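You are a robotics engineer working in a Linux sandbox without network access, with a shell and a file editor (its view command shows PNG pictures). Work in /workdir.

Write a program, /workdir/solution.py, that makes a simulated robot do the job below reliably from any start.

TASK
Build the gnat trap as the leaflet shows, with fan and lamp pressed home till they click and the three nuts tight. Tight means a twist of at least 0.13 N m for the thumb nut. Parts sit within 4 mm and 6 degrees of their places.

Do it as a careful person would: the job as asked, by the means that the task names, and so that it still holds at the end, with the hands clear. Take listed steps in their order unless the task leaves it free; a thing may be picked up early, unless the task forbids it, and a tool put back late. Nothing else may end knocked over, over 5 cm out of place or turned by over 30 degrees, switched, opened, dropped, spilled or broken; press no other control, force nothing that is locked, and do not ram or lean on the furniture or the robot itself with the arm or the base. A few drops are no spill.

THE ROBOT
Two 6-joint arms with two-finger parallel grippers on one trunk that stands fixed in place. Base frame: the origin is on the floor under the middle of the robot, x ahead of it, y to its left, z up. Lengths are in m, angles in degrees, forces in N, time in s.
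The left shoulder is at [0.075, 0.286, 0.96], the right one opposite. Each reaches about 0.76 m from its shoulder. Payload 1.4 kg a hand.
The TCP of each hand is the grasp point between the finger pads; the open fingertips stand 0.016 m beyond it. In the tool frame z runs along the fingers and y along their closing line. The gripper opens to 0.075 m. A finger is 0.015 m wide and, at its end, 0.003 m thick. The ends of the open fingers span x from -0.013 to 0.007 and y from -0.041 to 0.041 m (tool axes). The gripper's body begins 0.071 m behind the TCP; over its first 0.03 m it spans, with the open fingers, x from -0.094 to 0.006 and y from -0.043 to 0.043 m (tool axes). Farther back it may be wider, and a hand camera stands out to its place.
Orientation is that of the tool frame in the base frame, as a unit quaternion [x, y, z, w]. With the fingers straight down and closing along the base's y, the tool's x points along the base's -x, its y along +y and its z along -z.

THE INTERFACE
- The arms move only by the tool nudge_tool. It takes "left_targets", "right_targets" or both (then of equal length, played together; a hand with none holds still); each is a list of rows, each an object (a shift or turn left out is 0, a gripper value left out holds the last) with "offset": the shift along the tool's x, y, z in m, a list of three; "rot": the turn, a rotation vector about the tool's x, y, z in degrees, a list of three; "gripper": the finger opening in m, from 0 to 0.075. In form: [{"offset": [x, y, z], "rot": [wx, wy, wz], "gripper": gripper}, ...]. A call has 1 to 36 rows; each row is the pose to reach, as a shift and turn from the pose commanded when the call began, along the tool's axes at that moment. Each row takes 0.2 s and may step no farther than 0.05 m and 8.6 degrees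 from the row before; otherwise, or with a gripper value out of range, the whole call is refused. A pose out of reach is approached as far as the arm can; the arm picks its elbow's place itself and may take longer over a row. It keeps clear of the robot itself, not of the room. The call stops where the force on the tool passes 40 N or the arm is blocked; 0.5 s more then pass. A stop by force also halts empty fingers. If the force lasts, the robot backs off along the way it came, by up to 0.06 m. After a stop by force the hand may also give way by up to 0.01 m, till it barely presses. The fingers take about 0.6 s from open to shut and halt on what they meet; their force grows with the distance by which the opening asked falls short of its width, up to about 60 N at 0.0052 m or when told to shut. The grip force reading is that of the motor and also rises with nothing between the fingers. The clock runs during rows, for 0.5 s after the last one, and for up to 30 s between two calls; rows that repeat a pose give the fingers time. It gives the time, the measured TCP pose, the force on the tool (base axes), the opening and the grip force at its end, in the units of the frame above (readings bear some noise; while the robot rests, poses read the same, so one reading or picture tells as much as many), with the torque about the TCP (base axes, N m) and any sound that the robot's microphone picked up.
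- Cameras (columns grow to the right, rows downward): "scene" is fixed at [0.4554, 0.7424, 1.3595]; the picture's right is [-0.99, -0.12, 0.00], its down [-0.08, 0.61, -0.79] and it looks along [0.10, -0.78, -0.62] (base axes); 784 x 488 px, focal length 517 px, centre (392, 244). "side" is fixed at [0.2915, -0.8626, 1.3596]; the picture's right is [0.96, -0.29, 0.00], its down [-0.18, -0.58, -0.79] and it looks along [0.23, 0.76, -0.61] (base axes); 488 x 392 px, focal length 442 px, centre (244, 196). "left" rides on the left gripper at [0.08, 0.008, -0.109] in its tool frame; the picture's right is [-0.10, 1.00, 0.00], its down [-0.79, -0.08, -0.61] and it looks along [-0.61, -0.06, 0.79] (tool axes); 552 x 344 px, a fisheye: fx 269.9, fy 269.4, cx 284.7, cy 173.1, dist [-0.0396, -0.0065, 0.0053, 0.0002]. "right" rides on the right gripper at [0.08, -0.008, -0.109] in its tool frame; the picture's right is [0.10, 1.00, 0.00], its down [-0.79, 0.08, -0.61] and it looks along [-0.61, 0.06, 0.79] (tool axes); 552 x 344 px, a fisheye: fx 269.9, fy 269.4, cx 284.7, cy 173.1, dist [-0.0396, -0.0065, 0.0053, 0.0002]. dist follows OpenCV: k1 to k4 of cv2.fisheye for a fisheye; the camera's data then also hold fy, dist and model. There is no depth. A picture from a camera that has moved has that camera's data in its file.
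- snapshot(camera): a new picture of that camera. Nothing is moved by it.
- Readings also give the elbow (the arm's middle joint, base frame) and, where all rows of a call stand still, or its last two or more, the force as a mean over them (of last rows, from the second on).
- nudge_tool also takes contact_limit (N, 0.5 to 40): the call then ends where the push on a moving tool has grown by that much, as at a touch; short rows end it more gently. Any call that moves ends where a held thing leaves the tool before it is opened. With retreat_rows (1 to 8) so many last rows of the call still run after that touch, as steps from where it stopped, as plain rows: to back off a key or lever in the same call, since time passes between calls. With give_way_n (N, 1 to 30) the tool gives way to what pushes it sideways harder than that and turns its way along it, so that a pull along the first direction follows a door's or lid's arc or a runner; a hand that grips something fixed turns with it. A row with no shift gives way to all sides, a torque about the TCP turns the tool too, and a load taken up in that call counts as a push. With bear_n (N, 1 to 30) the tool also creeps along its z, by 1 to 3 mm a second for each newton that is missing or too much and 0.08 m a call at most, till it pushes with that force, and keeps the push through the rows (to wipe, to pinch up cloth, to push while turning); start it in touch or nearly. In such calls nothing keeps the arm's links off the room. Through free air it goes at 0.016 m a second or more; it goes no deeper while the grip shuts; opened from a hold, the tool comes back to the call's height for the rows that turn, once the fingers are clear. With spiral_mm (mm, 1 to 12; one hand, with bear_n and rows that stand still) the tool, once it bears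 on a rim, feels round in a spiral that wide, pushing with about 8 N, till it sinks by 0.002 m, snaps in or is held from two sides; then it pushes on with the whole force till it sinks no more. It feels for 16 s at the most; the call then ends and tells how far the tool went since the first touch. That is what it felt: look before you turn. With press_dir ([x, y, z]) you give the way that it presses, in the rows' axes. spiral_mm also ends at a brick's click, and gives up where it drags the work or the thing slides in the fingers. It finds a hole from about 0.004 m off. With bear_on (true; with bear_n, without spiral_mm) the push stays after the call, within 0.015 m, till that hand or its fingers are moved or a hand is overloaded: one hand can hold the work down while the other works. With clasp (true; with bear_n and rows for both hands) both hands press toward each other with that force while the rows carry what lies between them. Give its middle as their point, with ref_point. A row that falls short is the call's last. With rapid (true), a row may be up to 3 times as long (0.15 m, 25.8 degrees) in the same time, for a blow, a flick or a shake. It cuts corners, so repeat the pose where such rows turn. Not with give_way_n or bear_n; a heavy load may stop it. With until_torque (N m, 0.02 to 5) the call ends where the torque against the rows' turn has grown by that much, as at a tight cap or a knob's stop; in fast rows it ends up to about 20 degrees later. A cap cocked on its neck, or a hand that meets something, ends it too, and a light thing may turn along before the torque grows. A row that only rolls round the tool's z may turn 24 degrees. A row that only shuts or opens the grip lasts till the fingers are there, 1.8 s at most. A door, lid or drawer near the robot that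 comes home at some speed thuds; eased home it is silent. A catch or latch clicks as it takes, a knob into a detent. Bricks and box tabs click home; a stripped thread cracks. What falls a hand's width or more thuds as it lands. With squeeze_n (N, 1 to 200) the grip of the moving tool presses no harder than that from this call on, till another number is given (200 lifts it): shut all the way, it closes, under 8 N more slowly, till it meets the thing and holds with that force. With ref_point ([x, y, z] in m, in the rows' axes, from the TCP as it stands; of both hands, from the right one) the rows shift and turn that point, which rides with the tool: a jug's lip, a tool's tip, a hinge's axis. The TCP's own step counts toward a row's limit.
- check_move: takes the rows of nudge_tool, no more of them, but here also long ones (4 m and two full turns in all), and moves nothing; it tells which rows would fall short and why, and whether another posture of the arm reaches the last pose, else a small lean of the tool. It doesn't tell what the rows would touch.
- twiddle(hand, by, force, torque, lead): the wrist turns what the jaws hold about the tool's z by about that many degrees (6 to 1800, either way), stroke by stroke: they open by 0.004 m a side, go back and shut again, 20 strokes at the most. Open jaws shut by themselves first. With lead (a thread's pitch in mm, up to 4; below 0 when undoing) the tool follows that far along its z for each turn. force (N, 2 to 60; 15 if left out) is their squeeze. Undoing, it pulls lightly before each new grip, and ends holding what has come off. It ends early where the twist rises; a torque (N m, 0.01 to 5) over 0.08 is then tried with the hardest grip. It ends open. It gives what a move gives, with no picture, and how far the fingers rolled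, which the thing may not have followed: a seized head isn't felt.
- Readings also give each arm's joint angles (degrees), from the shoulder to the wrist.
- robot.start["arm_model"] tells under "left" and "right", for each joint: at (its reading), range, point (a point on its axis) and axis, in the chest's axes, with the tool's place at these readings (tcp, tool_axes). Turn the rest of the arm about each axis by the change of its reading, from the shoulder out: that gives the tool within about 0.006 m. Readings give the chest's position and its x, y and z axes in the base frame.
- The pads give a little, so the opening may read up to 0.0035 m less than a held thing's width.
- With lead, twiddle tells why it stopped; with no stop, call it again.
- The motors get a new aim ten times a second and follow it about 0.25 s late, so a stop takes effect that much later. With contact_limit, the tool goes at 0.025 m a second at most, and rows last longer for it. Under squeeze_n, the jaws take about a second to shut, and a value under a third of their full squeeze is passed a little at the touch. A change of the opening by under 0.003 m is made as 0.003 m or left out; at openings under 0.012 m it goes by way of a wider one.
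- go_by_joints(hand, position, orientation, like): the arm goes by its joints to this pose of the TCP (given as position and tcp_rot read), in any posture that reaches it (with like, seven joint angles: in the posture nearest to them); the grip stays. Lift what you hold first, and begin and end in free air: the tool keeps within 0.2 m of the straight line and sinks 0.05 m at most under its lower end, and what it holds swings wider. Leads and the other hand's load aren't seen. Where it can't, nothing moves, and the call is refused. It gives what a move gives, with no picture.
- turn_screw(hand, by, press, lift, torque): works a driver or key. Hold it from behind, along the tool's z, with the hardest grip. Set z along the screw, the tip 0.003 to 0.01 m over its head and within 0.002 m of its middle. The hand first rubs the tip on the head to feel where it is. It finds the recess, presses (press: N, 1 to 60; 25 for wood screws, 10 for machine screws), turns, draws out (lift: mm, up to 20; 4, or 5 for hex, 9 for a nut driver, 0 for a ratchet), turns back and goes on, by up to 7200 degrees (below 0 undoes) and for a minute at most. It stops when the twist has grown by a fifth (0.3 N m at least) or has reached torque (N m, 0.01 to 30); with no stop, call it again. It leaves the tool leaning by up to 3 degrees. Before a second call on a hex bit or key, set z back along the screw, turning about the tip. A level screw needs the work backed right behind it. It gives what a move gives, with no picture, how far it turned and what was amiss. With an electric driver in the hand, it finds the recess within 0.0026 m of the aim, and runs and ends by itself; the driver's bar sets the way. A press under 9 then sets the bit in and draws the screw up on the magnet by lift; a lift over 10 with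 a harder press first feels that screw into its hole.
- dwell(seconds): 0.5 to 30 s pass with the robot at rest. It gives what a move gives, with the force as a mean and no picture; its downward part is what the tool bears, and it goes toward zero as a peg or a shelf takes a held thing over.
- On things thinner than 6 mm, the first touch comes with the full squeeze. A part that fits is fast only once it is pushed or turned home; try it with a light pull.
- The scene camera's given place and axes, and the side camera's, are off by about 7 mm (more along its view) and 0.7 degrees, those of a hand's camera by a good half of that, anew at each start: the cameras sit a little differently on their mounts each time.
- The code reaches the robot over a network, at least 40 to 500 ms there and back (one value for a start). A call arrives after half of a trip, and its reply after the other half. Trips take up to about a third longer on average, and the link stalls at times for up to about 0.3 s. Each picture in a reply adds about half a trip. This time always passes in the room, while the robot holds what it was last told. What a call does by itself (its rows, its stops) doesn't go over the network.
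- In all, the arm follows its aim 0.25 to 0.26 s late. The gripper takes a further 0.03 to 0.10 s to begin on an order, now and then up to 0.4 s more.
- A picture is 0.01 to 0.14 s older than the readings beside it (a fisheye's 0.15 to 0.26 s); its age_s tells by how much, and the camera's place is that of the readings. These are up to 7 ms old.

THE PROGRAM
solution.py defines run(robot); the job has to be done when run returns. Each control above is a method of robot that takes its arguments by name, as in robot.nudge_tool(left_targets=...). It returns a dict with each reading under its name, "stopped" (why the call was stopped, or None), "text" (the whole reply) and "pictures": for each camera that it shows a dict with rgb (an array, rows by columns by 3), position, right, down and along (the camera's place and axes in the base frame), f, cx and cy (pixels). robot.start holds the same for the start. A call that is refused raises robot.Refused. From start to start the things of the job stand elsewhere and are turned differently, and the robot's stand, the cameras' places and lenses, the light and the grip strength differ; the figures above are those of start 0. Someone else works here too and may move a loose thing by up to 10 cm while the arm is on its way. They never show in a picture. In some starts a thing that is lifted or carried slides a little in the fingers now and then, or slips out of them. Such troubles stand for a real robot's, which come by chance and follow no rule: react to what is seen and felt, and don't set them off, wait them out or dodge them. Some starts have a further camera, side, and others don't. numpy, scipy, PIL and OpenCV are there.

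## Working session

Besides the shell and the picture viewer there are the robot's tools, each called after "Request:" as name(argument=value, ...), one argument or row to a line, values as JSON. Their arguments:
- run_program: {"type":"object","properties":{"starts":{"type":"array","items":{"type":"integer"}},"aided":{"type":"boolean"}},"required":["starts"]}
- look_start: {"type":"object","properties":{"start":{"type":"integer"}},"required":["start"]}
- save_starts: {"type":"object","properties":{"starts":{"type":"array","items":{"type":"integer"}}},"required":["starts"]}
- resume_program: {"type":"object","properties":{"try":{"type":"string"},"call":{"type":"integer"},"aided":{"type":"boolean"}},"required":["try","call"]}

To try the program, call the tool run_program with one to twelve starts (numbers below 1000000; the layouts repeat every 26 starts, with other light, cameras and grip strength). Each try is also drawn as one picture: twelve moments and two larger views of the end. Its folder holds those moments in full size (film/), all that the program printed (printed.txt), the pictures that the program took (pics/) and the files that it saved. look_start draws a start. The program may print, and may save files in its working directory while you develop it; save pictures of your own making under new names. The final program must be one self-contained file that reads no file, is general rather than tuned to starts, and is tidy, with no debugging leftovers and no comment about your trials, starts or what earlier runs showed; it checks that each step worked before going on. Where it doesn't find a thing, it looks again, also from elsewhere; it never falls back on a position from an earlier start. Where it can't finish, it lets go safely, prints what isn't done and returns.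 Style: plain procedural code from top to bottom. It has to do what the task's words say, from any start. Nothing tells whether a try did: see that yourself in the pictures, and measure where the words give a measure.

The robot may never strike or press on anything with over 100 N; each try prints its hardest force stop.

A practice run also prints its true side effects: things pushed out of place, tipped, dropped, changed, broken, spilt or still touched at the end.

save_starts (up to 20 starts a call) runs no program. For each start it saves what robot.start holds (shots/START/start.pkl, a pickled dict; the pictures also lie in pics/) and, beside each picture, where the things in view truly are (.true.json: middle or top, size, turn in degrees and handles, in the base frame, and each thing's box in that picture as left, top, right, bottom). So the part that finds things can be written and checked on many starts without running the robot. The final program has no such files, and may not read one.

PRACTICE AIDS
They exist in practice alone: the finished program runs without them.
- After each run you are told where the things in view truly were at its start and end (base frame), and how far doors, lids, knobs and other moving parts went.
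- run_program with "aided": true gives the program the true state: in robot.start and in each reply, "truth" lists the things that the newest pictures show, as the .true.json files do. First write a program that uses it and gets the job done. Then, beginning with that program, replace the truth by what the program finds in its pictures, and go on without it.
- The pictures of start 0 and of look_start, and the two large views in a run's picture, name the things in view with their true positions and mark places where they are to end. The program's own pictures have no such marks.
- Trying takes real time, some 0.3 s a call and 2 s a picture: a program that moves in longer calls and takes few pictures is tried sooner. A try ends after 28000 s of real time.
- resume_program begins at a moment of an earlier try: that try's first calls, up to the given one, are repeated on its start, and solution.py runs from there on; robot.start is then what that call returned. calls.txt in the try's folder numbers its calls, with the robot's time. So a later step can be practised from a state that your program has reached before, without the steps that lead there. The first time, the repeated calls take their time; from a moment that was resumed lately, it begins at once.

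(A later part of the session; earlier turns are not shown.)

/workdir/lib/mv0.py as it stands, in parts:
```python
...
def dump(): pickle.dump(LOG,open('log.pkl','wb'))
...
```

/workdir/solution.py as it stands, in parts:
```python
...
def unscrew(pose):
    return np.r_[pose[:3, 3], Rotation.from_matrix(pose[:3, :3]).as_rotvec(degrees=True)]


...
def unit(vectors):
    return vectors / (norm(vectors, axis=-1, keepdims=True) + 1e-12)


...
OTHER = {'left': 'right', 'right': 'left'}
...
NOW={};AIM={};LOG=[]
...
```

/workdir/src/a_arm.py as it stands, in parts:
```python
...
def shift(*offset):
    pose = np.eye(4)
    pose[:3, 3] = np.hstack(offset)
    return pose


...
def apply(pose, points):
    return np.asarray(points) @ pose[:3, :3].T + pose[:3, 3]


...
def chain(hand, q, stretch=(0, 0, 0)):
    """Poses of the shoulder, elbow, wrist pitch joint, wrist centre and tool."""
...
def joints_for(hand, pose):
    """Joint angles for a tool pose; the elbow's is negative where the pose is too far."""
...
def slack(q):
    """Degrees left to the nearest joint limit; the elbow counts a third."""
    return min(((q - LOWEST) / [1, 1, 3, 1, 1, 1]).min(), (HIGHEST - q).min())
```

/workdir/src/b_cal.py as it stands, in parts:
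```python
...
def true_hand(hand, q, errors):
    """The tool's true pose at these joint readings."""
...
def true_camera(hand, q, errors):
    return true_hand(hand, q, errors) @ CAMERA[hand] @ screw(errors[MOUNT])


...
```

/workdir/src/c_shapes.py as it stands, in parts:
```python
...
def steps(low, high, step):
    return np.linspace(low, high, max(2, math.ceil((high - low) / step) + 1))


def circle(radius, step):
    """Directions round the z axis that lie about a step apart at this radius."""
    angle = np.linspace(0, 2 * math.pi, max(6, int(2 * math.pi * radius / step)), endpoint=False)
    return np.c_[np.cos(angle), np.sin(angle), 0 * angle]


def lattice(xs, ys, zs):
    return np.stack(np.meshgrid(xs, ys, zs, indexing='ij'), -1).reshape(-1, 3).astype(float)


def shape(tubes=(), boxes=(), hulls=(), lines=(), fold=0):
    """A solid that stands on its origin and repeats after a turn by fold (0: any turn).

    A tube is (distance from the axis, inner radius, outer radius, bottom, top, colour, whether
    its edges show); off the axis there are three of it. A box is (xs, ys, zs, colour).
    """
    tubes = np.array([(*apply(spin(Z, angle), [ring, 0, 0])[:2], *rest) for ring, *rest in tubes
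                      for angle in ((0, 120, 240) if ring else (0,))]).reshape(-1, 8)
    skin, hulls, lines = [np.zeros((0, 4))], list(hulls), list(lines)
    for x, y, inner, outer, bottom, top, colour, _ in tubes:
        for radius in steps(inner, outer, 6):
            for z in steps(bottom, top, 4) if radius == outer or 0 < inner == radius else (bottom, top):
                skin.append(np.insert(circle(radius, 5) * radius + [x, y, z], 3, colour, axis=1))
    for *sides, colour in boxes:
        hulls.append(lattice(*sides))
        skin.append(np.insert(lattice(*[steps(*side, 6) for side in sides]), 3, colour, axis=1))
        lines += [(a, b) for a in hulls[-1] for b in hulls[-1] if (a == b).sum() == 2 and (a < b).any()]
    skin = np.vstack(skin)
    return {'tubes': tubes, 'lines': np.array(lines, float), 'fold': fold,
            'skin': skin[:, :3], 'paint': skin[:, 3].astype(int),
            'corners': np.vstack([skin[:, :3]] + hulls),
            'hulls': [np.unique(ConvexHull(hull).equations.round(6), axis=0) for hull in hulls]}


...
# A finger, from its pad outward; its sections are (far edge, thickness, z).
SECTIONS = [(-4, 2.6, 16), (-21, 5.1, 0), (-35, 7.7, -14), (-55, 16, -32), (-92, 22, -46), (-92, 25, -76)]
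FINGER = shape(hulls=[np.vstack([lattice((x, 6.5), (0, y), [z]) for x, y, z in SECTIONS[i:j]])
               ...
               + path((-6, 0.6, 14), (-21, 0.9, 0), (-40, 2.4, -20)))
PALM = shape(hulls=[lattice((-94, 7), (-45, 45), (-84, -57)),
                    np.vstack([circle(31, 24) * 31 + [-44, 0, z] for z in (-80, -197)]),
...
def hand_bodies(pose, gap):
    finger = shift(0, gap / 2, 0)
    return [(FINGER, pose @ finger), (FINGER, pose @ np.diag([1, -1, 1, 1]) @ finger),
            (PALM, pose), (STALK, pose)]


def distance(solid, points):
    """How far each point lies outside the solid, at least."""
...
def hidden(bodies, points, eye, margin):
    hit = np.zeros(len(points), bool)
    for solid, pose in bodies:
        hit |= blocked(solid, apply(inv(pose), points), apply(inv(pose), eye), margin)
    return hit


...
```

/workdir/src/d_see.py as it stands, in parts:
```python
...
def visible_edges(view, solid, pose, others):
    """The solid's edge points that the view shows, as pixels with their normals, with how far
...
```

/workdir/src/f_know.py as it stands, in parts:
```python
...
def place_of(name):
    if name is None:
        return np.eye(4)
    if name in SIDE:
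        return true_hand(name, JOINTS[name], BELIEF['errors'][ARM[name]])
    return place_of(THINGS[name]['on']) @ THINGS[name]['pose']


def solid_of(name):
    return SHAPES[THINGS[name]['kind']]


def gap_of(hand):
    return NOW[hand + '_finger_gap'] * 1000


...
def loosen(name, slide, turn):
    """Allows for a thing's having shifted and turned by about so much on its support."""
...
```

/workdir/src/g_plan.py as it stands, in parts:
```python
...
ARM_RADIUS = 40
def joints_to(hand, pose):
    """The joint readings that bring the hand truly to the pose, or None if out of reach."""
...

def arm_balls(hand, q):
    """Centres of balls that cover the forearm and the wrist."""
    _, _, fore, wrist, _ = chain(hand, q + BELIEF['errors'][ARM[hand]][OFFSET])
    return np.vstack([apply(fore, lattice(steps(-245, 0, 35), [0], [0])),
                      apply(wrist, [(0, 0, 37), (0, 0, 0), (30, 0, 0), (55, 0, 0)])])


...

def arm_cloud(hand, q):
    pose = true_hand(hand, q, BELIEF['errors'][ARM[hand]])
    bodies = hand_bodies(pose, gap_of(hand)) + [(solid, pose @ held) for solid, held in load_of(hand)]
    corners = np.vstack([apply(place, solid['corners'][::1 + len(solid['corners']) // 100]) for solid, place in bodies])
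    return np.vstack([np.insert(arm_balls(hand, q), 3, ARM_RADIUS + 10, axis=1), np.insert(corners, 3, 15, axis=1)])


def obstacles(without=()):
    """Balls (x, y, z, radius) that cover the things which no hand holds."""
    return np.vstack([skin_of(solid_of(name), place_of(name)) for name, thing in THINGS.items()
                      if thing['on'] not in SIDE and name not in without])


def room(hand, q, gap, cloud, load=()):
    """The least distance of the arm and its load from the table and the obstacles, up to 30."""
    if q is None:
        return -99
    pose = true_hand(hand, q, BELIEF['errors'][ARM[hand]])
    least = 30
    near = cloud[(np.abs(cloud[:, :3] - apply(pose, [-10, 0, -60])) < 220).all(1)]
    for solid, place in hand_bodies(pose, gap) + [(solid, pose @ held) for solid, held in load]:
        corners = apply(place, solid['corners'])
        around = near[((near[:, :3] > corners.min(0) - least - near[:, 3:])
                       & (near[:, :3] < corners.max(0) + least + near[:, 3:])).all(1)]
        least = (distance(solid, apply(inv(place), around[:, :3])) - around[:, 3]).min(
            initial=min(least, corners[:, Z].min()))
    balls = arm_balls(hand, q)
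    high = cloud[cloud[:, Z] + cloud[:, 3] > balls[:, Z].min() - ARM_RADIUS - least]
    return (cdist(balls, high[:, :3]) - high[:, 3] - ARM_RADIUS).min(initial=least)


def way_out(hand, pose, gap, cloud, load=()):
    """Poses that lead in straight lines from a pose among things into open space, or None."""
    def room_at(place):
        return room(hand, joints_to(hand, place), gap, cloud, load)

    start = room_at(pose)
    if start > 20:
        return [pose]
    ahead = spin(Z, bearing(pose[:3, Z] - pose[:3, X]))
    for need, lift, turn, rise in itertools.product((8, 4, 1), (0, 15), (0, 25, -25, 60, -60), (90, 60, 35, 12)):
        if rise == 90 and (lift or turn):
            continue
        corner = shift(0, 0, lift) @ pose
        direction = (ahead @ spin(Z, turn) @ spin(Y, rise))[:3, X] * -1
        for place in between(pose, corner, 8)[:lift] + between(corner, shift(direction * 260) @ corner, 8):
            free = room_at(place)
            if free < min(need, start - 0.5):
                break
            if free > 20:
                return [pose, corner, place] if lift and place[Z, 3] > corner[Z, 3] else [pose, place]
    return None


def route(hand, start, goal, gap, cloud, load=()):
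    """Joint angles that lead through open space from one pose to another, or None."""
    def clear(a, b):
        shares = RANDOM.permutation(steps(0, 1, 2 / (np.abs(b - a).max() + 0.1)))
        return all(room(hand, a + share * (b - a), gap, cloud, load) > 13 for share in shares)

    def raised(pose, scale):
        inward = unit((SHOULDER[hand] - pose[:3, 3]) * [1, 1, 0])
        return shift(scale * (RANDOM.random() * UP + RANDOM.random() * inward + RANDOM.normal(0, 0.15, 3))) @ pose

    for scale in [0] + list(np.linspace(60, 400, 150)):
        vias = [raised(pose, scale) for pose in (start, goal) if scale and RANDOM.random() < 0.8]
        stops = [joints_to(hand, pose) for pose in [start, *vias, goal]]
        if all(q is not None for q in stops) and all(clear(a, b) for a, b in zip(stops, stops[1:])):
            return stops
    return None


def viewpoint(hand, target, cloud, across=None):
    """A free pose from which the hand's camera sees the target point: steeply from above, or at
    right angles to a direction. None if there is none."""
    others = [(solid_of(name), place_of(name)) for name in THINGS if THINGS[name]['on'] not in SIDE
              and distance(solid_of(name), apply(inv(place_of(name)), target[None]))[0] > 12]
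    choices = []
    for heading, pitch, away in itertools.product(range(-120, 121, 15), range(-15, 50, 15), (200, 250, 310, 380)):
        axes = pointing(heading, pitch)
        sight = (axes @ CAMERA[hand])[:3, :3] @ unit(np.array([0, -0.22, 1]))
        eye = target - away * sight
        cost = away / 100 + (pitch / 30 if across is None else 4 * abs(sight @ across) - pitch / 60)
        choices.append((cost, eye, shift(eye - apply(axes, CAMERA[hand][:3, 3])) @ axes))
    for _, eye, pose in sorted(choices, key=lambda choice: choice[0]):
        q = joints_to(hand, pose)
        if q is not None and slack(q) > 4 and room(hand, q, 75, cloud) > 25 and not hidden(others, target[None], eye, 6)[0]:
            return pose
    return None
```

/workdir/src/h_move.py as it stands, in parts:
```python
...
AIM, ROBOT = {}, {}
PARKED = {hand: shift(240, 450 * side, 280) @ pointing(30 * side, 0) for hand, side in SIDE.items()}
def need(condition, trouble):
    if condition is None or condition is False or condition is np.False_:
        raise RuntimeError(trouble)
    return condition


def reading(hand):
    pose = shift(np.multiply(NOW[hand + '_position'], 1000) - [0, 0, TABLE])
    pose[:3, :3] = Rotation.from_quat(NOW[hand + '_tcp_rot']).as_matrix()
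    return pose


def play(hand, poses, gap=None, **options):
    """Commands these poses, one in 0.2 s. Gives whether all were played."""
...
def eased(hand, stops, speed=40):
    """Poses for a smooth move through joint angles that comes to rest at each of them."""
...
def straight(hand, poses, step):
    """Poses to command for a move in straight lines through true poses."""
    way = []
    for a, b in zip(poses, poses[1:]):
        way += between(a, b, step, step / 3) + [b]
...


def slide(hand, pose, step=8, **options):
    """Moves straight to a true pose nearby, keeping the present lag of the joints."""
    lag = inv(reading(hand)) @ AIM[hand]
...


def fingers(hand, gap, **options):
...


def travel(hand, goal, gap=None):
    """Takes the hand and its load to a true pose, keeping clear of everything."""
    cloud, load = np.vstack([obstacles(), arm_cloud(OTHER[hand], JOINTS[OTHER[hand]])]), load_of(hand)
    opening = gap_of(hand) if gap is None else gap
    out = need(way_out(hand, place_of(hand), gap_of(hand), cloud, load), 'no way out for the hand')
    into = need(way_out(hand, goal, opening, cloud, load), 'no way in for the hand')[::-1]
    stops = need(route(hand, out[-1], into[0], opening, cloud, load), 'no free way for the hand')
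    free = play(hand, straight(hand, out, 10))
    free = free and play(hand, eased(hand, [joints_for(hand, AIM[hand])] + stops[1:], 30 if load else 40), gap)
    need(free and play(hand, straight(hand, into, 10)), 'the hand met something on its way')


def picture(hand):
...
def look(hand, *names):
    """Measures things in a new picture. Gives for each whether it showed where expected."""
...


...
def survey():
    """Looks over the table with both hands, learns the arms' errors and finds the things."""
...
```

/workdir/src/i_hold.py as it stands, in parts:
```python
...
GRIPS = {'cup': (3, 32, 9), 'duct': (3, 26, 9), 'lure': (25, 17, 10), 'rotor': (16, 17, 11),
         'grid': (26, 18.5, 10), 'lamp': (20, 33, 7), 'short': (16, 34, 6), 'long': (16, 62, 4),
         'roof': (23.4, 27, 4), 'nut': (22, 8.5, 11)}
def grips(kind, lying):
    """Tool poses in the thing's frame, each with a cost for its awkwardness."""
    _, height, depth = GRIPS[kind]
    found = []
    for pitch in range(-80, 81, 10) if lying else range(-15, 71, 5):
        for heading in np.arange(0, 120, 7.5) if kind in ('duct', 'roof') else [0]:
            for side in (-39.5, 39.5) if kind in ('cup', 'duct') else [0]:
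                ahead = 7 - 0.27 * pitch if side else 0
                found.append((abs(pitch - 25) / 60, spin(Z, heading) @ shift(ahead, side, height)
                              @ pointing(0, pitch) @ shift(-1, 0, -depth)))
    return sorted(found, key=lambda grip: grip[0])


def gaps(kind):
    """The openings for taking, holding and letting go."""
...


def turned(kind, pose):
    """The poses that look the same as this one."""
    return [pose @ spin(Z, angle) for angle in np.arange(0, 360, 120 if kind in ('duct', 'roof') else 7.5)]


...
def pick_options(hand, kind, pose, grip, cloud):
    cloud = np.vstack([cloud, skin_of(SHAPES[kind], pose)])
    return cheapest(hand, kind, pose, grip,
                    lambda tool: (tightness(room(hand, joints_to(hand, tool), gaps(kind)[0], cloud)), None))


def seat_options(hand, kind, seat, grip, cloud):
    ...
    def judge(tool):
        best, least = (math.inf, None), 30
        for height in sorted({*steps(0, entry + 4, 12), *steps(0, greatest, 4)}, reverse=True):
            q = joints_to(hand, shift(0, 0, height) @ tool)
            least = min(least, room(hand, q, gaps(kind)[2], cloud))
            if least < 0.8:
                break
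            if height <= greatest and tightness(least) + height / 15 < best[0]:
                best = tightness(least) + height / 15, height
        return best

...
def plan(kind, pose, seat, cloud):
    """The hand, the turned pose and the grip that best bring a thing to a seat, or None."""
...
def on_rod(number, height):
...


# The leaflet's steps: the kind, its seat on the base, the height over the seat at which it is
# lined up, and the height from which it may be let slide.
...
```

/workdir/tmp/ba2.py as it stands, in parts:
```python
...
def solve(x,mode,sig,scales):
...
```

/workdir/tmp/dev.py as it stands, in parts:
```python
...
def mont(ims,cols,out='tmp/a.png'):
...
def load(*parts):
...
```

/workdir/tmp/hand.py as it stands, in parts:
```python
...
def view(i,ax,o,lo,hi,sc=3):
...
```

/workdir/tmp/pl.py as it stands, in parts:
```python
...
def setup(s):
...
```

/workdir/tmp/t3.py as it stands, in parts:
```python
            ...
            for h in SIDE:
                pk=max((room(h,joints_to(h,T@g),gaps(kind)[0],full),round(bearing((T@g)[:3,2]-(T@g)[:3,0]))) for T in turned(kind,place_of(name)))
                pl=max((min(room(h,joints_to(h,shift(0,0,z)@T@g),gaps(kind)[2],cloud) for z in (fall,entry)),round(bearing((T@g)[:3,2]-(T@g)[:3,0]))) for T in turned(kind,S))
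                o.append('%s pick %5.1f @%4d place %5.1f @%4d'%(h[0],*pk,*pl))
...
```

```bash
cd /workdir; sed -i 's/ahead = 7 - 0.27 \* pitch if side else 0/ahead = 0.27 * pitch - 7 if side else 0/' src/i_hold.py; python3 tmp/t3.py 1 cup | head -18;  python3 tmp/t3.py 1 rotor; python3 tmp/t3.py 1 lamp
```

```text
15 -40 l pick   1.3 @ 120 place   5.1 @-135 | r pick -99.0 @ 180 place -15.5 @ -75
10 -40 l pick   2.5 @ -30 place   3.9 @-135 | r pick -99.0 @ 180 place -21.4 @ -75
5 -40 l pick   2.9 @-120 place   2.9 @-135 | r pick -99.0 @ 180 place -27.6 @ -83
0 -40 l pick   3.9 @ 112 place   0.7 @-135 | r pick -99.0 @ 180 place -99.0 @ 180
5 -40 l pick   4.0 @   8 place   0.1 @-128 | r pick -99.0 @ 180 place -99.0 @ 180
10 -40 l pick   4.5 @ -22 place  -4.0 @-128 | r pick -99.0 @ 180 place -99.0 @ 180
15 -40 l pick   4.7 @ -52 place  -7.5 @-120 | r pick -99.0 @ 180 place -99.0 @ 180
20 -40 l pick   4.8 @ -67 place  -3.2 @-113 | r pick -99.0 @ 180 place  -3.2 @   7
25 -40 l pick   4.8 @ -75 place  -3.0 @-105 | r pick -99.0 @ 180 place  -3.0 @  15
30 -40 l pick   4.8 @ -67 place  -1.5 @ -83 | r pick -99.0 @ 180 place  -1.5 @  37
35 -40 l pick   4.7 @ -52 place   0.5 @ -83 | r pick -99.0 @ 180 place   0.5 @  37
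40 -40 l pick   4.6 @ -22 place  -2.5 @ -75 | r pick -99.0 @ 180 place  -7.3 @  52
45 -40 l pick   4.0 @ -22 place  -1.9 @ -60 | r pick   3.8 @  60 place  -3.1 @  60
50 -40 l pick   4.0 @  90 place  -2.2 @ -53 | r pick   3.9 @  75 place  -2.2 @  67
55 -40 l pick   2.9 @ -90 place   0.1 @ -53 | r pick   2.8 @  82 place   0.1 @  67
60 -40 l pick  -0.5 @ -82 place   3.2 @ -45 | r pick  -0.6 @   7 place   5.2 @  75
65 -40 l pick -13.4 @ -82 place  -3.3 @ -53 | r pick -13.5 @   0 place   7.6 @  75
70 -40 l pick -26.0 @ -75 place  -4.2 @ -53 | r pick -26.0 @   0 place  -2.3 @  67
15 0 l pick   1.5 @ -93 place -13.0 @  90 | r pick -99.0 @ 177 place -99.0 @ 180
10 0 l pick   1.7 @  87 place -99.0 @ 180 | r pick -99.0 @ 177 place -99.0 @ 180
5 0 l pick   1.9 @  87 place -99.0 @ 180 | r pick -99.0 @ 177 place -99.0 @ 180
0 0 l pick   2.0 @  27 place -99.0 @ 180 | r pick -99.0 @ 177 place -99.0 @ 180
5 0 l pick   1.8 @  34 place -99.0 @ 180 | r pick -99.0 @ 177 place -99.0 @ 180
10 0 l pick   1.7 @ -93 place -99.0 @ 180 | r pick -99.0 @ 177 place -99.0 @ 180
15 0 l pick   1.5 @  87 place -99.0 @ 180 | r pick -99.0 @ 177 place -99.0 @ 180
20 0 l pick   1.5 @  87 place   3.4 @ -38 | r pick -99.0 @ 177 place -99.0 @ 180
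25 0 l pick   1.5 @  87 place   8.6 @ -53 | r pick -99.0 @ 177 place   8.6 @  45
30 0 l pick   1.5 @  87 place   7.8 @   0 | r pick -99.0 @ 177 place   7.8 @   0
35 0 l pick   1.5 @  87 place   7.8 @   0 | r pick -99.0 @ 177 place   7.8 @   0
40 0 l pick   1.2 @  87 place   7.7 @   0 | r pick -99.0 @ 177 place   7.7 @   0
45 0 l pick   1.1 @  87 place   7.8 @   0 | r pick -99.0 @ 177 place   7.8 @   0
50 0 l pick   1.1 @  87 place   7.8 @   0 | r pick -99.0 @ 177 place   7.8 @   0
55 0 l pick  -1.8 @ 102 place   6.2 @   0 | r pick -99.0 @ 177 place   6.2 @   0
60 0 l pick -15.1 @ 102 place   5.5 @   0 | r pick -99.0 @ 177 place   5.5 @   0
65 0 l pick -28.2 @  94 place   2.8 @   0 | r pick -99.0 @ 177 place   2.8 @   0
70 0 l pick -40.9 @  87 place   0.4 @   0 | r pick -99.0 @ 177 place   0.4 @   0
80 0 l pick  -0.2 @ -16 place  -4.2 @ -98 | r pick  -0.2 @ -16 place -99.0 @ 180
70 0 l pick  -0.6 @ -16 place   1.2 @ -98 | r pick  -0.6 @ -16 place   1.2 @  97
60 0 l pick  -0.8 @ -16 place   0.1 @ -98 | r pick  -0.8 @ -16 place   0.1 @  97
50 0 l pick  -0.7 @ -16 place   0.5 @ -98 | r pick  -0.7 @ -16 place   0.5 @  98
40 0 l pick  -1.3 @ -16 place   0.8 @  82 | r pick  -1.3 @ -16 place   0.8 @ 158
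30 0 l pick -26.9 @ -30 place  -6.0 @-150 | r pick -27.4 @ -16 place   1.2 @ 157
20 0 l pick -31.0 @ -40 place  -4.6 @-150 | r pick -46.8 @ -36 place -99.0 @ 180
10 0 l pick -99.0 @  19 place -99.0 @ 180 | r pick -53.4 @  16 place -99.0 @ 180
0 0 l pick -99.0 @  29 place -99.0 @ 180 | r pick -99.0 @  29 place -99.0 @ 180
10 0 l pick -99.0 @  39 place -99.0 @ 180 | r pick -65.2 @  37 place -99.0 @ 180
20 0 l pick -99.0 @  49 place -99.0 @ 180 | r pick -59.8 @  47 place -99.0 @ 180
30 0 l pick -99.0 @  59 place   8.3 @   0 | r pick -46.5 @ -16 place   7.5 @  60
40 0 l pick -99.0 @  70 place   8.0 @  -8 | r pick -29.8 @ -15 place   8.0 @  -8
50 0 l pick -99.0 @ 165 place   8.3 @   7 | r pick -11.9 @ 164 place   8.3 @   7
60 0 l pick -99.0 @ 164 place   8.6 @   7 | r pick  -0.5 @ 164 place   8.6 @   7
70 0 l pick -99.0 @ 179 place   9.6 @   7 | r pick  -0.5 @ 164 place   9.6 @   7
80 0 l pick -99.0 @ 175 place  12.1 @   0 | r pick  -0.1 @ 164 place  12.1 @   0
```

```bash
cd /workdir; python3 - <<'E'
s=open('src/g_plan.py').read()
s=s.replace('''def arm_balls(hand, q):
    """Centres of balls that cover the forearm and the wrist."""
    _, _, fore, wrist, _ = chain(hand, q + BELIEF['errors'][ARM[hand]][OFFSET])
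    return np.vstack([apply(fore, lattice(steps(-245, 0, 35), [0], [0])),
                      apply(wrist, [(0, 0, 37), (0, 0, 0), (30, 0, 0), (55, 0, 0)])])
''','''def arm_balls(hand, q):
    """Centres of balls that cover the forearm and the wrist."""
    _, _, fore, wrist, _ = chain(hand, q)
    return np.vstack([apply(fore, [(-35 * i, 0, 0) for i in range(8)]),
                      apply(wrist, [(0, 0, 37), (0, 0, 0), (30, 0, 0), (55, 0, 0)])])
''')
s=s.replace('''def arm_cloud(hand, q):
    pose = true_hand(hand, q, BELIEF['errors'][ARM[hand]])
''','''def arm_cloud(hand, pose):
''').replace("np.insert(arm_balls(hand, q), 3","np.insert(arm_balls(hand, joints_for(hand, pose)), 3")
a=s.index("def room(");b=s.index("def way_out")
s=s[:a]+'''def room(hand, pose, gap, cloud, load=()):
    """The least distance of the arm and its load from the table and the obstacles, up to 30."""
    q = joints_for(hand, pose)
    if slack(q) < 8 and joints_to(hand, pose) is None:
        return -99
    least = 30
    near = cloud[cdist([apply(pose, [-10, 0, -60])], cloud[:, :3])[0] < 220]
    for solid, place in hand_bodies(pose, gap) + [(solid, pose @ held) for solid, held in load]:
        low, high = solid['bounds']
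        local = apply(inv(place), near[:, :3])
        around = np.maximum(low - local, local - high).T.max(0) < least + near[:, 3]
        least = min(least, apply(place, solid['corners'])[:, Z].min())
        if around.any():
            least = min(least, (distance(solid, local[around]) - near[around, 3]).min())
    balls = arm_balls(hand, q)
    tall = cloud[cloud[:, Z] + cloud[:, 3] > balls[:, Z].min() - ARM_RADIUS - least]
    return (cdist(balls, tall[:, :3]) - tall[:, 3] - ARM_RADIUS).min(initial=least)


'''+s[b:]
s=s.replace('''    def room_at(place):
        return room(hand, joints_to(hand, place), gap, cloud, load)

    start = room_at(pose)''','''    start = room(hand, pose, gap, cloud, load)''').replace("free = room_at(place)","free = room(hand, place, gap, cloud, load)")
s=s.replace("room(hand, a + share * (b - a), gap, cloud, load) > 13 for share in shares)","room(hand, chain(hand, a + share * (b - a))[-1], gap, cloud, load) > 13 for share in shares)")
s=s.replace('''        stops = [joints_to(hand, pose) for pose in [start, *vias, goal]]
        if all(q is not None for q in stops) and all(clear(a, b) for a, b in zip(stops, stops[1:])):
            return stops''','''        stops = [joints_for(hand, pose) for pose in [start, *vias, goal]]
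        if all(joints_to(hand, pose) is not None for pose in vias) and all(map(clear, stops, stops[1:])):
            return [joints_to(hand, pose) for pose in [*vias, goal]]''')
s=s.replace('''        q = joints_to(hand, pose)
        if q is not None and slack(q) > 4 and room(hand, q, 75, cloud) > 25 and not hidden(others, target[None], eye, 6)[0]:''','''        if (slack(joints_for(hand, pose)) > 6 and room(hand, pose, 75, cloud) > 25
                and not hidden(others, target[None], eye, 6)[0]):''')
open('src/g_plan.py','w').write(s)
s=open('src/h_move.py').read()
s=s.replace("arm_cloud(OTHER[hand], JOINTS[OTHER[hand]])","arm_cloud(OTHER[hand], place_of(OTHER[hand]))").replace("+ stops[1:], 30","+ stops, 30")
open('src/h_move.py','w').write(s)
s=open('src/i_hold.py').read()
s=s.replace("room(hand, joints_to(hand, tool), gaps","room(hand, tool, gaps").replace("""            q = joints_to(hand, shift(0, 0, height) @ tool)
            least = min(least, room(hand, q, gaps(kind)[2], cloud))""","""            least = min(least, room(hand, shift(0, 0, height) @ tool, gaps(kind)[2], cloud))""")
s=s.replace("'lamp': (20, 33, 7)","'lamp': (20, 33, 10)").replace("120 if kind in ('duct', 'roof') else 7.5)","{'duct': 120, 'roof': 120, 'cup': 3}.get(kind, 7.5))")
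s=s.replace("range(-15, 71, 5)","range(-15, 71, 3 if kind == 'cup' else 5)")
open('src/i_hold.py','w').write(s)
s=open('src/c_shapes.py').read()
s=s.replace("""    skin = np.vstack(skin)
""","""    skin = np.vstack(skin)
    corners = np.vstack([skin[:, :3]] + hulls)
""").replace("""'corners': np.vstack([skin[:, :3]] + hulls),""","""'corners': corners[ConvexHull(corners).vertices], 'bounds': (corners.min(0), corners.max(0)),""")
s=s.replace("(-92, 25, -76)]","(-92, 24, -70)]").replace("lattice((-94, 7), (-45, 45), (-84, -57))","lattice((-94, 7), (-43, 43), (-86, -59))")
open('src/c_shapes.py','w').write(s)
E
sed -i 's/room(h,joints_to(h,T@g),/room(h,T@g,/; s/room(h,joints_to(h,shift(0,0,z)@T@g),/room(h,shift(0,0,z)@T@g,/' tmp/t3.py
export OMP_NUM_THREADS=1; (python3 tmp/t2.py 0 1 2 3 4 5 > tmp/o1 2>&1 &  python3 tmp/t2.py 6 7 8 9 10 11 > tmp/o2 2>&1; wait); cat tmp/o1 tmp/o2 | sed 's/ long:[^ ]*//g; s/ lure:[^ ]*//; s/ roof[^ ]*//; s/short://g'
```

```text
0 [582. -52.] cup:l57/0/1.9(13s) r55/19/2.2(1s) r55/19/2.0(2s) r55/19/2.0(3s) duct:l55/0/2.8(1s) rotor:l45/0/2.8(1s) grid:l45/0/1.7(0s) lamp:l80/0/1.4(0s) nut:r45/0/2.4(0s) nut:l30/0/1.7(2s) nut:r30/0/1.9(0s)
1 [550.  20.] cup:l33/0/1.7(8s) r55/19/2.2(2s) l55/19/2.1(5s) r55/19/2.0(3s) duct:l30/0/1.2(4s) rotor:l25/0/1.9(1s) grid:l50/0/2.7(0s) lamp:r80/0/2.4(0s) nut:NONE(0s) nut:NONE(1s) nut:r20/0/1.3(1s)
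2 [ 569. -114.] cup:l57/0/1.8(11s) l55/19/2.1(2s) r15/0/1.6(6s) r15/0/1.6(3s) duct:l55/0/1.9(5s) rotor:NONE(1s) grid:NONE(0s) lamp:l60/0/2.0(0s) nut:r40/0/1.5(0s) nut:r15/0/0.9(1s) nut:r20/0/1.2(1s)
3 [ 571. -222.] cup:r33/0/1.8(11s) r55/19/2.1(2s) l55/19/2.0(4s) r15/0/2.0(6s) duct:r35/12/2.0(4s) rotor:r45/0/2.6(1s) grid:NONE(0s) lamp:l80/0/1.6(0s) nut:r30/0/2.0(1s) nut:r15/0/1.5(1s) nut:r10/0/1.1(1s)
4 [539. -20.] cup:r33/0/1.7(13s) r55/19/2.2(1s) r55/19/2.6(4s) r15/0/1.6(5s) duct:l55/0/2.0(2s) rotor:l25/0/1.7(1s) grid:l25/0/1.1(1s) lamp:r60/0/1.8(0s) nut:NONE(1s) nut:r30/0/1.7(1s) nut:r15/0/1.2(0s)
5 [561.  39.] cup:l33/0/1.7(10s) l55/19/2.2(2s) r55/19/2.0(2s) r55/19/2.0(3s) duct:l30/0/1.3(3s) rotor:l25/0/1.8(1s) grid:l25/0/1.1(1s) lamp:l80/0/1.9(0s) nut:r50/0/3.0(0s) nut:l35/0/2.4(1s) nut:r25/0/1.7(4s)
6 [ 526. -178.] cup:r33/0/1.7(21s) l55/19/2.2(2s) r15/0/1.6(8s) r15/0/1.6(5s) duct:l55/0/2.0(5s) rotor:r25/0/1.7(1s) grid:l50/0/2.3(1s) lamp:l60/0/1.6(0s) nut:r25/0/1.5(0s) nut:r20/0/1.3(0s) nut:r10/0/1.0(1s)
7 [487. -64.] cup:l33/0/1.6(18s) r55/19/2.2(2s) r15/0/1.8(5s) r15/0/1.5(8s) duct:l30/0/1.0(5s) rotor:r25/0/1.6(1s) grid:l30/0/1.2(3s) lamp:NONE(0s) nut:r40/0/2.4(1s) nut:r15/0/1.5(1s) nut:r5/0/1.1(1s)
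8 [ 503. -176.] cup:r33/0/1.8(26s) r55/19/2.3(3s) r15/0/1.5(8s) r15/0/1.6(8s) duct:l55/0/1.8(2s) rotor:r35/0/2.2(1s) grid:l50/0/2.6(1s) lamp:l70/0/1.6(0s) nut:r20/0/1.3(1s) nut:r25/0/1.5(0s) nut:r0/0/1.0(0s)
9 [532. -97.] cup:l57/0/1.9(6s) r55/19/2.3(2s) NONE(0s) duct:l55/0/1.9(4s) rotor:l40/0/2.6(1s) grid:l40/0/1.6(2s) lamp:r40/0/3.1(0s) nut:r30/0/1.6(2s) nut:r20/0/1.3(0s) nut:r5/0/1.0(1s)
10 [582.  21.] cup:l57/0/1.9(14s) l55/19/2.0(2s) l55/19/2.2(4s) r55/19/2.1(2s) duct:l35/12/1.8(3s) rotor:l30/0/1.9(1s) grid:l30/0/1.2(2s) lamp:NONE(0s) nut:r50/0/2.2(0s) nut:r35/0/1.2(0s) nut:r30/0/1.4(0s)
11 [576. -58.] cup:l57/0/1.8(9s) r55/19/2.1(1s) r55/19/2.1(2s) NONE(0s) duct:l55/0/2.0(2s) rotor:l45/0/2.9(1s) grid:NONE(0s) lamp:NONE(0s) nut:NONE(0s) nut:r30/0/1.6(0s) nut:r20/0/1.2(3s)
```

```bash
cd /workdir; python3 - <<'E'
s=open('src/h_move.py').read()
s=s.replace('''def travel(hand, goal, gap=None):''','''def follow(hand, poses):
    """Moves in straight lines through true poses, the last 6 mm with the lag taken out."""
    if len(poses) > 1:
        near = shift(6 * unit((poses[-2] - poses[-1])[:3, 3])) @ poses[-1]
        need(play(hand, straight(hand, poses[:-1] + [near], 10)) and slide(hand, poses[-1]), 'the hand met something')


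def travel(hand, goal, gap=None):''')
s=s.replace('''    free = play(hand, straight(hand, out, 10))
    free = free and play(hand, eased(hand, [joints_for(hand, AIM[hand])] + stops, 30 if load else 40), gap)
    need(free and play(hand, straight(hand, into, 10)), 'the hand met something on its way')
''','''    free = play(hand, straight(hand, out, 10))
    free = free and play(hand, eased(hand, [joints_for(hand, AIM[hand])] + stops, 30 if load else 40), gap)
    need(free, 'the hand met something on its way')
    follow(hand, into)
''')
open('src/h_move.py','w').write(s)
s=open('src/i_hold.py').read()
a=s.index("# The leaflet's steps")
s=s[:a]+'''# The leaflet's steps: the kind, what it goes on, its seat there, the height over the seat at
# which it is lined up, and the height from which it may be let slide.
STEPS = ([('cup', 'base', shift(0, 0, 22.4), 11, 3), ('lure', 'cup', shift(0, 0, 4), 10, 4)]
         + [('short', 'base', on_rod(i, 22.4), 156, 45) for i in range(3)]
         + [('duct', 'base', shift(0, 0, 66.4), 112, 40), ('rotor', 'duct', shift(0, 0, 12), 12, 0),
            ('grid', 'duct', shift(0, 0, 30), 8, 0), ('lamp', 'grid', shift(0, 0, 11), 16, 0)]
         + [('long', 'base', on_rod(i, 72.4), 106, 30) for i in range(3)]
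         + [('roof', 'base', shift(0, 0, 160.4), 18, 0)]
         + [('nut', 'base', on_rod(i, 174), 4, 0) for i in range(3)])
'''
open('src/i_hold.py','w').write(s)
E
cat > src/j_task.py <<'E'
# ------------------------------------------------------------------------------- handling parts

def middle(name):
    return apply(place_of(name), np.mean(solid_of(name)['bounds'], 0))


def all_around(hand, *poses):
    """Obstacles for a hand: the things, and the other arm where it is and at these poses."""
    other = OTHER[hand]
    return np.vstack([obstacles()] + [arm_cloud(other, pose) for pose in (place_of(other), *poses)])


def pick(hand, name, grip):
    kind = THINGS[name]['kind']
    travel(hand, need(viewpoint(hand, middle(name), all_around(hand)), 'no view'), 75)
    loosen(name, 2, 2)
    look(hand, name)
    way = need(way_out(hand, place_of(name) @ grip, gaps(kind)[0], obstacles()), 'no way in')[::-1]
    travel(hand, way[0], gaps(kind)[0])
    look(hand, name)
    follow(hand, [place_of(hand)] + [place_of(name) @ grip @ inv(way[-1]) @ pose for pose in way[1:]])
    look(hand, name)
    slide(hand, place_of(name) @ grip)
    fingers(hand, 0, squeeze_n=30)
    put(name, inv(grip), hand, np.diag([1.5, 1.5, 1.5, 2, 2, 2]) ** 2)
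    slide(hand, shift(0, 0, 25 if kind == 'long' else 6) @ place_of(hand))
    look(hand, name)


def seat_part(hand, name, onto, seat, entry, fall):
    other, kind = OTHER[hand], THINGS[name]['kind']

    def tool(height):
        return place_of(onto) @ shift(0, 0, height) @ seat @ inv(THINGS[name]['pose'])

    mouth = apply(place_of(onto) @ seat, [0, 0, entry])
    sight = unit((mouth - (tool(entry) @ CAMERA[hand])[:3, 3]) * [1, 1, 0])
    travel(other, need(viewpoint(other, mouth, all_around(other, tool(entry), tool(fall)), sight), 'no view'), 75)
    loosen('base', 1, 0.5)
    look(other, 'base', onto)
    travel(hand, tool(entry + 4))
    loosen(name, 1, 2)
    for turn in range(7):
        look(other, *{'base': 0, onto: 0}, name)
        look(hand, *{'base': 0, onto: 0}, name)
        miss = unscrew(inv(place_of(onto) @ shift(0, 0, entry) @ seat) @ place_of(name))
        note('miss', miss)
        if turn and norm(miss[:2]) < 0.4:
            break
        slide(hand, tool(entry))
    for height in (entry - 4, entry - 8, max(entry - 16, fall), fall):
        slide(hand, tool(height), 3)
        note('down', height, unscrew(inv(place_of(onto) @ shift(0, 0, height) @ seat) @ place_of(name)))
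    loosen(name, 1, 2)
    look(other, *{'base': 0, onto: 0}, name)
    note('at', unscrew(inv(place_of(onto) @ seat) @ place_of(name)))
    if kind in ('rotor', 'lamp'):
        for depth in range(-2, -22, -3):
            play(hand, [shift(0, 0, -3) @ AIM[hand]] * 3)
            note('press', unscrew(inv(place_of(onto) @ seat) @ place_of(name)))
            if 'click' in NOW['text'] or NOW['stopped']: break
        look(other, *{'base': 0, onto: 0}, name)
        AIM_ = play(hand, [reading(hand)])
    fingers(hand, gaps(kind)[2])
    put(name, seat, onto, np.diag([0.7, 0.7, 2, 0.7, 0.7, 0.5]) ** 2)
    travel(hand, PARKED[hand])
    loosen('base', 1, 0.5)
    look(other, 'base', name)
    note('seated', unscrew(inv(seat) @ THINGS[name]['pose']))
    travel(other, PARKED[other])


def do_step(kind, onto, seat, entry, fall):
    name = [n for n, t in THINGS.items() if t['kind'] == kind and t['on'] is None][0]
    hand, start, grip, end, fall, cost = need(plan(kind, place_of(name), (place_of(onto) @ seat, entry, fall), obstacles([name])), 'no plan')
    note('plan', name, hand, round(math.degrees(math.acos(-(end @ grip)[Z, Z]))), fall, round(cost, 1))
    turn = inv(place_of(name)) @ start
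    pick(hand, name, turn @ grip)
    seat_part(hand, name, onto, inv(place_of(onto)) @ end @ inv(turn), entry, fall)


def run(robot):
    ROBOT['robot'] = robot
    first = restore()
    if first is None:
        survey()
    for number, step in enumerate(STEPS):
        if (first or 0) <= number < LAST:
            checkpoint(number)
            do_step(*step)
    checkpoint(LAST)
E
cat > tmp/hooks.py <<'E'
# ---- development hooks
import pickle,base64,zlib,time as _time,traceback
np.set_printoptions(precision=1,suppress=True,linewidth=200)
DEV={'n':0,'over':[],'t0':_time.time()}
def note(*a):
    with open('log.txt','a') as f: print('%4d'%DEV['n'],*[round(float(x),2) if isinstance(x,(float,np.floating)) else x for x in a],file=f)
class Spy:
    def __init__(s,r): s.r=r;s.start=r.start
    def __getattr__(s,k):
        def call(**a):
            r=getattr(s.r,k)(**a);DEV['n']+=1
            if k!='snapshot':
                h='left' if 'left_targets' in a else 'right'
                extra={x:y for x,y in a.items() if 'targets' not in x}
                words=[l for l in r['text'].split('\n') if not l.startswith(('left_','right_','time','chest'))]
                note('  .',h[0],len(a.get(h+'_targets',[])),'t%.0f'%r['time'],'z%.1f'%(r[h+'_position'][2]*1000-720),'F',np.array(r[h+'_wrist_force']),'T%.2f'%r[h+'_torque'][2],'gap%.1f/%.0f'%(r[h+'_finger_gap']*1000,r[h+'_finger_force']),extra or '',' '.join(words)[:300])
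            return r
        return call
_fit=fit
def fit(solid,pose,spread,views,others):
    r=_fit(solid,pose,spread,views,others);DEV['fit']=(r,spread,others);return r
_measure=measure
def measure(view,name):
    r=_measure(view,name);(M,b,sup,n),sp,others=DEV['fit']
    view['pose']=true_camera(view['hand'],JOINTS[view['hand']],BELIEF['errors'][ARM[view['hand']]])
    note('  see',view['hand'][0],name,r,'%.2f'%sup,n,sp@np.linalg.solve(np.eye(6)+M@sp,b))
    DEV['over'].append((DEV['n'],view['hand'],name,visible_edges(view,solid_of(name),place_of(name),others)[0].astype(np.float32),view['pose'],place_of(name),place_of(view['hand']),gap_of(view['hand'])))
    return r
def checkpoint(k):
    note('== step',k,'real %.0f cpu %.0f'%(_time.time()-DEV['t0'],_time.process_time()))
    pickle.dump((k,DEV['n'],BELIEF,THINGS,JOINTS,{a:b for a,b in NOW.items() if a not in('pictures','truth')},TABLE_TONE,AIM),open(f'state{k}.pkl','wb'))
def restore():
    if not STATE: return None
    k,DEV['n'],*ds=pickle.loads(zlib.decompress(base64.b64decode(STATE)))
    for d,e in zip((BELIEF,THINGS,JOINTS,NOW,TABLE_TONE,AIM),ds): d.update(e)
    return k
_run=run
def run(robot):
    try: _run(Spy(robot))
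    except Exception: note(traceback.format_exc()[-900:]);print(traceback.format_exc()[-200:])
    pickle.dump(DEV['over'],open('over.pkl','wb'))
E
cat > tmp/build.py <<'E'
import sys,glob,base64,zlib,pickle
# build.py LAST [state.pkl] [extra.py]
src='\n\n'.join(open(f).read().strip('\n')+'\n' for f in sorted(glob.glob('/workdir/src/*.py')))
state=[a for a in sys.argv[2:] if a.endswith('.pkl')];extra=[a for a in sys.argv[2:] if a.endswith('.py')]
b=base64.b64encode(zlib.compress(open(state[0],'rb').read())).decode() if state else ''
if state: print('call',pickle.load(open(state[0],'rb'))[1])
out=src+''.join(open(e).read() for e in extra)+f'\nLAST={sys.argv[1]}\nSTATE={b!r}\n'+open('/workdir/tmp/hooks.py').read()
compile(out,'s','exec');open('/workdir/solution.py','w').write(out)
E
cat > tmp/ov.py <<'E'
# ov.py run call[:zoom] ... : pictures with the fitted outlines, cropped round the last thing measured
exec(open('/workdir/tmp/dev.py').read())
run=glob.glob('/workdir/runs/'+sys.argv[1]+'*')[0];O=pickle.load(open(run+'/over.pkl','rb'));ims=[]
for a in sys.argv[2:]:
    n,z=(list(map(float,a.split(':')))+[1])[:2];n=int(n)
    o=[e for e in O if e[0]==n];f=glob.glob(f'{run}/pics/{n:03d}_*.png')[0];im=cv2.imread(f)
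    c=o[-1][3].mean(0) if z>1 and o and len(o[-1][3]) else np.array([275.5,171.5])
    A=np.array([[z,0,275.5-z*c[0]],[0,z,171.5-z*c[1]]]);im=cv2.warpAffine(im,A,(552,344),flags=cv2.INTER_CUBIC)
    for e,col in zip(o[::-1],((0,0,255),(0,255,255),(255,255,0),(255,0,255))*3):
        for p in e[3]@A[:,:2].T+A[:,2]: cv2.circle(im,tuple(np.int32(p*16)),10,col,-1,cv2.LINE_AA,4)
    cv2.putText(im,a,(5,20),0,.6,(255,255,255),2);ims.append(im)
mont(ims,min(len(ims),2),'/workdir/tmp/a.png')
E
python3 tmp/build.py 3
```

```text
(no output)
```

Request:
run_program(
  starts=[5,10],
)

```text
start 5: the program ran to its end; ended at 0 s after 0 calls; force stops 0; side effects: none; picture: runs/010_start5/film.png
truly, at the start (base frame, m): gnat trap base middle [0.567, 0.05, 0.807], turned -88.0 degrees; catch cup middle [0.497, 0.216, 0.74], turned -26.0 degrees; scent lure middle [0.571, 0.335, 0.732], turned 37.0 degrees; fan duct middle [0.642, 0.233, 0.737], turned 91.0 degrees; lamp grid middle [0.572, 0.429, 0.732], turned 79.0 degrees; rain roof middle [0.613, -0.143, 0.736], turned 179.0 degrees; short spacer middle [0.597, -0.366, 0.742], turned 110.0 degrees; long spacer middle [0.478, -0.122, 0.774], turned -93.0 degrees; short spacer middle [0.448, -0.321, 0.742], turned 122.0 degrees; long spacer middle [0.475, -0.172, 0.774], turned -93.0 degrees; short spacer middle [0.354, -0.072, 0.742], turned -156.0 degrees; long spacer middle [0.473, -0.222, 0.774], turned -93.0 degrees; fan rotor middle [0.431, 0.409, 0.73], turned -89.0 degrees; violet lamp middle [0.348, 0.156, 0.731], turned -166.0 degrees; thumb nut middle [0.433, -0.036, 0.726], turned -156.0 degrees; thumb nut middle [0.353, -0.265, 0.726], turned 49.0 degrees
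truly, at the end (base frame, m): gnat trap base middle [0.567, 0.05, 0.807], turned -88.0 degrees; catch cup middle [0.497, 0.216, 0.74], turned -26.0 degrees; scent lure middle [0.571, 0.335, 0.732], turned 37.0 degrees; fan duct middle [0.642, 0.233, 0.737], turned 91.0 degrees; lamp grid middle [0.572, 0.429, 0.732], turned 79.0 degrees; rain roof middle [0.613, -0.143, 0.736], turned 179.0 degrees; short spacer middle [0.597, -0.366, 0.742], turned 110.0 degrees; long spacer middle [0.478, -0.122, 0.774], turned -93.0 degrees; short spacer middle [0.448, -0.321, 0.742], turned 122.0 degrees; long spacer middle [0.475, -0.172, 0.774], turned -93.0 degrees; short spacer middle [0.354, -0.072, 0.742], turned -156.0 degrees; long spacer middle [0.473, -0.222, 0.774], turned -93.0 degrees; fan rotor middle [0.431, 0.409, 0.73], turned -89.0 degrees; violet lamp middle [0.348, 0.156, 0.731], turned -166.0 degrees; thumb nut middle [0.433, -0.036, 0.726], turned -156.0 degrees; thumb nut middle [0.353, -0.265, 0.726], turned 49.0 degrees

  File "solution.py", line 926, in reading
    pose = shift(np.multiply(NOW[hand + '_position'], 1000) - [0, 0, TABLE])
                             ~~~^^^^^^^^^^^^^^^^^^^^
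KeyError: 'left_position'

start 10: the program ran to its end; ended at 0 s after 0 calls; force stops 0; side effects: none; picture: runs/010_start10/film.png
truly, at the start (base frame, m): gnat trap base middle [0.588, 0.008, 0.807], turned 178.0 degrees; catch cup middle [0.36, 0.039, 0.74], turned 121.0 degrees; scent lure middle [0.552, 0.142, 0.732], turned 67.0 degrees; fan duct middle [0.5, 0.343, 0.737], turned -172.0 degrees; lamp grid middle [0.33, 0.239, 0.732], turned 95.0 degrees; rain roof middle [0.528, -0.332, 0.736], turned -106.0 degrees; short spacer middle [0.491, -0.177, 0.742], turned -93.0 degrees; long spacer middle [0.372, -0.224, 0.774], turned -95.0 degrees; short spacer middle [0.521, -0.11, 0.742], turned 163.0 degrees; long spacer middle [0.368, -0.273, 0.774], turned -95.0 degrees; short spacer middle [0.448, -0.511, 0.742], turned -2.0 degrees; long spacer middle [0.364, -0.323, 0.774], turned -95.0 degrees; fan rotor middle [0.445, 0.21, 0.73], turned 171.0 degrees; violet lamp middle [0.3, -0.105, 0.731], turned 141.0 degrees; thumb nut middle [0.613, -0.497, 0.726], turned 65.0 degrees; thumb nut middle [0.524, -0.525, 0.726], turned 9.0 degrees
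truly, at the end (base frame, m): gnat trap base middle [0.588, 0.008, 0.807], turned 178.0 degrees; catch cup middle [0.36, 0.039, 0.74], turned 121.0 degrees; scent lure middle [0.552, 0.142, 0.732], turned 67.0 degrees; fan duct middle [0.5, 0.343, 0.737], turned -172.0 degrees; lamp grid middle [0.33, 0.239, 0.732], turned 95.0 degrees; rain roof middle [0.528, -0.332, 0.736], turned -106.0 degrees; short spacer middle [0.491, -0.177, 0.742], turned -93.0 degrees; long spacer middle [0.372, -0.224, 0.774], turned -95.0 degrees; short spacer middle [0.521, -0.11, 0.742], turned 163.0 degrees; long spacer middle [0.368, -0.273, 0.774], turned -95.0 degrees; short spacer middle [0.448, -0.511, 0.742], turned -2.0 degrees; long spacer middle [0.364, -0.323, 0.774], turned -95.0 degrees; fan rotor middle [0.445, 0.21, 0.73], turned 171.0 degrees; violet lamp middle [0.3, -0.105, 0.731], turned 141.0 degrees; thumb nut middle [0.613, -0.497, 0.726], turned 65.0 degrees; thumb nut middle [0.524, -0.525, 0.726], turned 9.0 degrees

  File "solution.py", line 926, in reading
    pose = shift(np.multiply(NOW[hand + '_position'], 1000) - [0, 0, TABLE])
                             ~~~^^^^^^^^^^^^^^^^^^^^
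KeyError: 'left_position'
```

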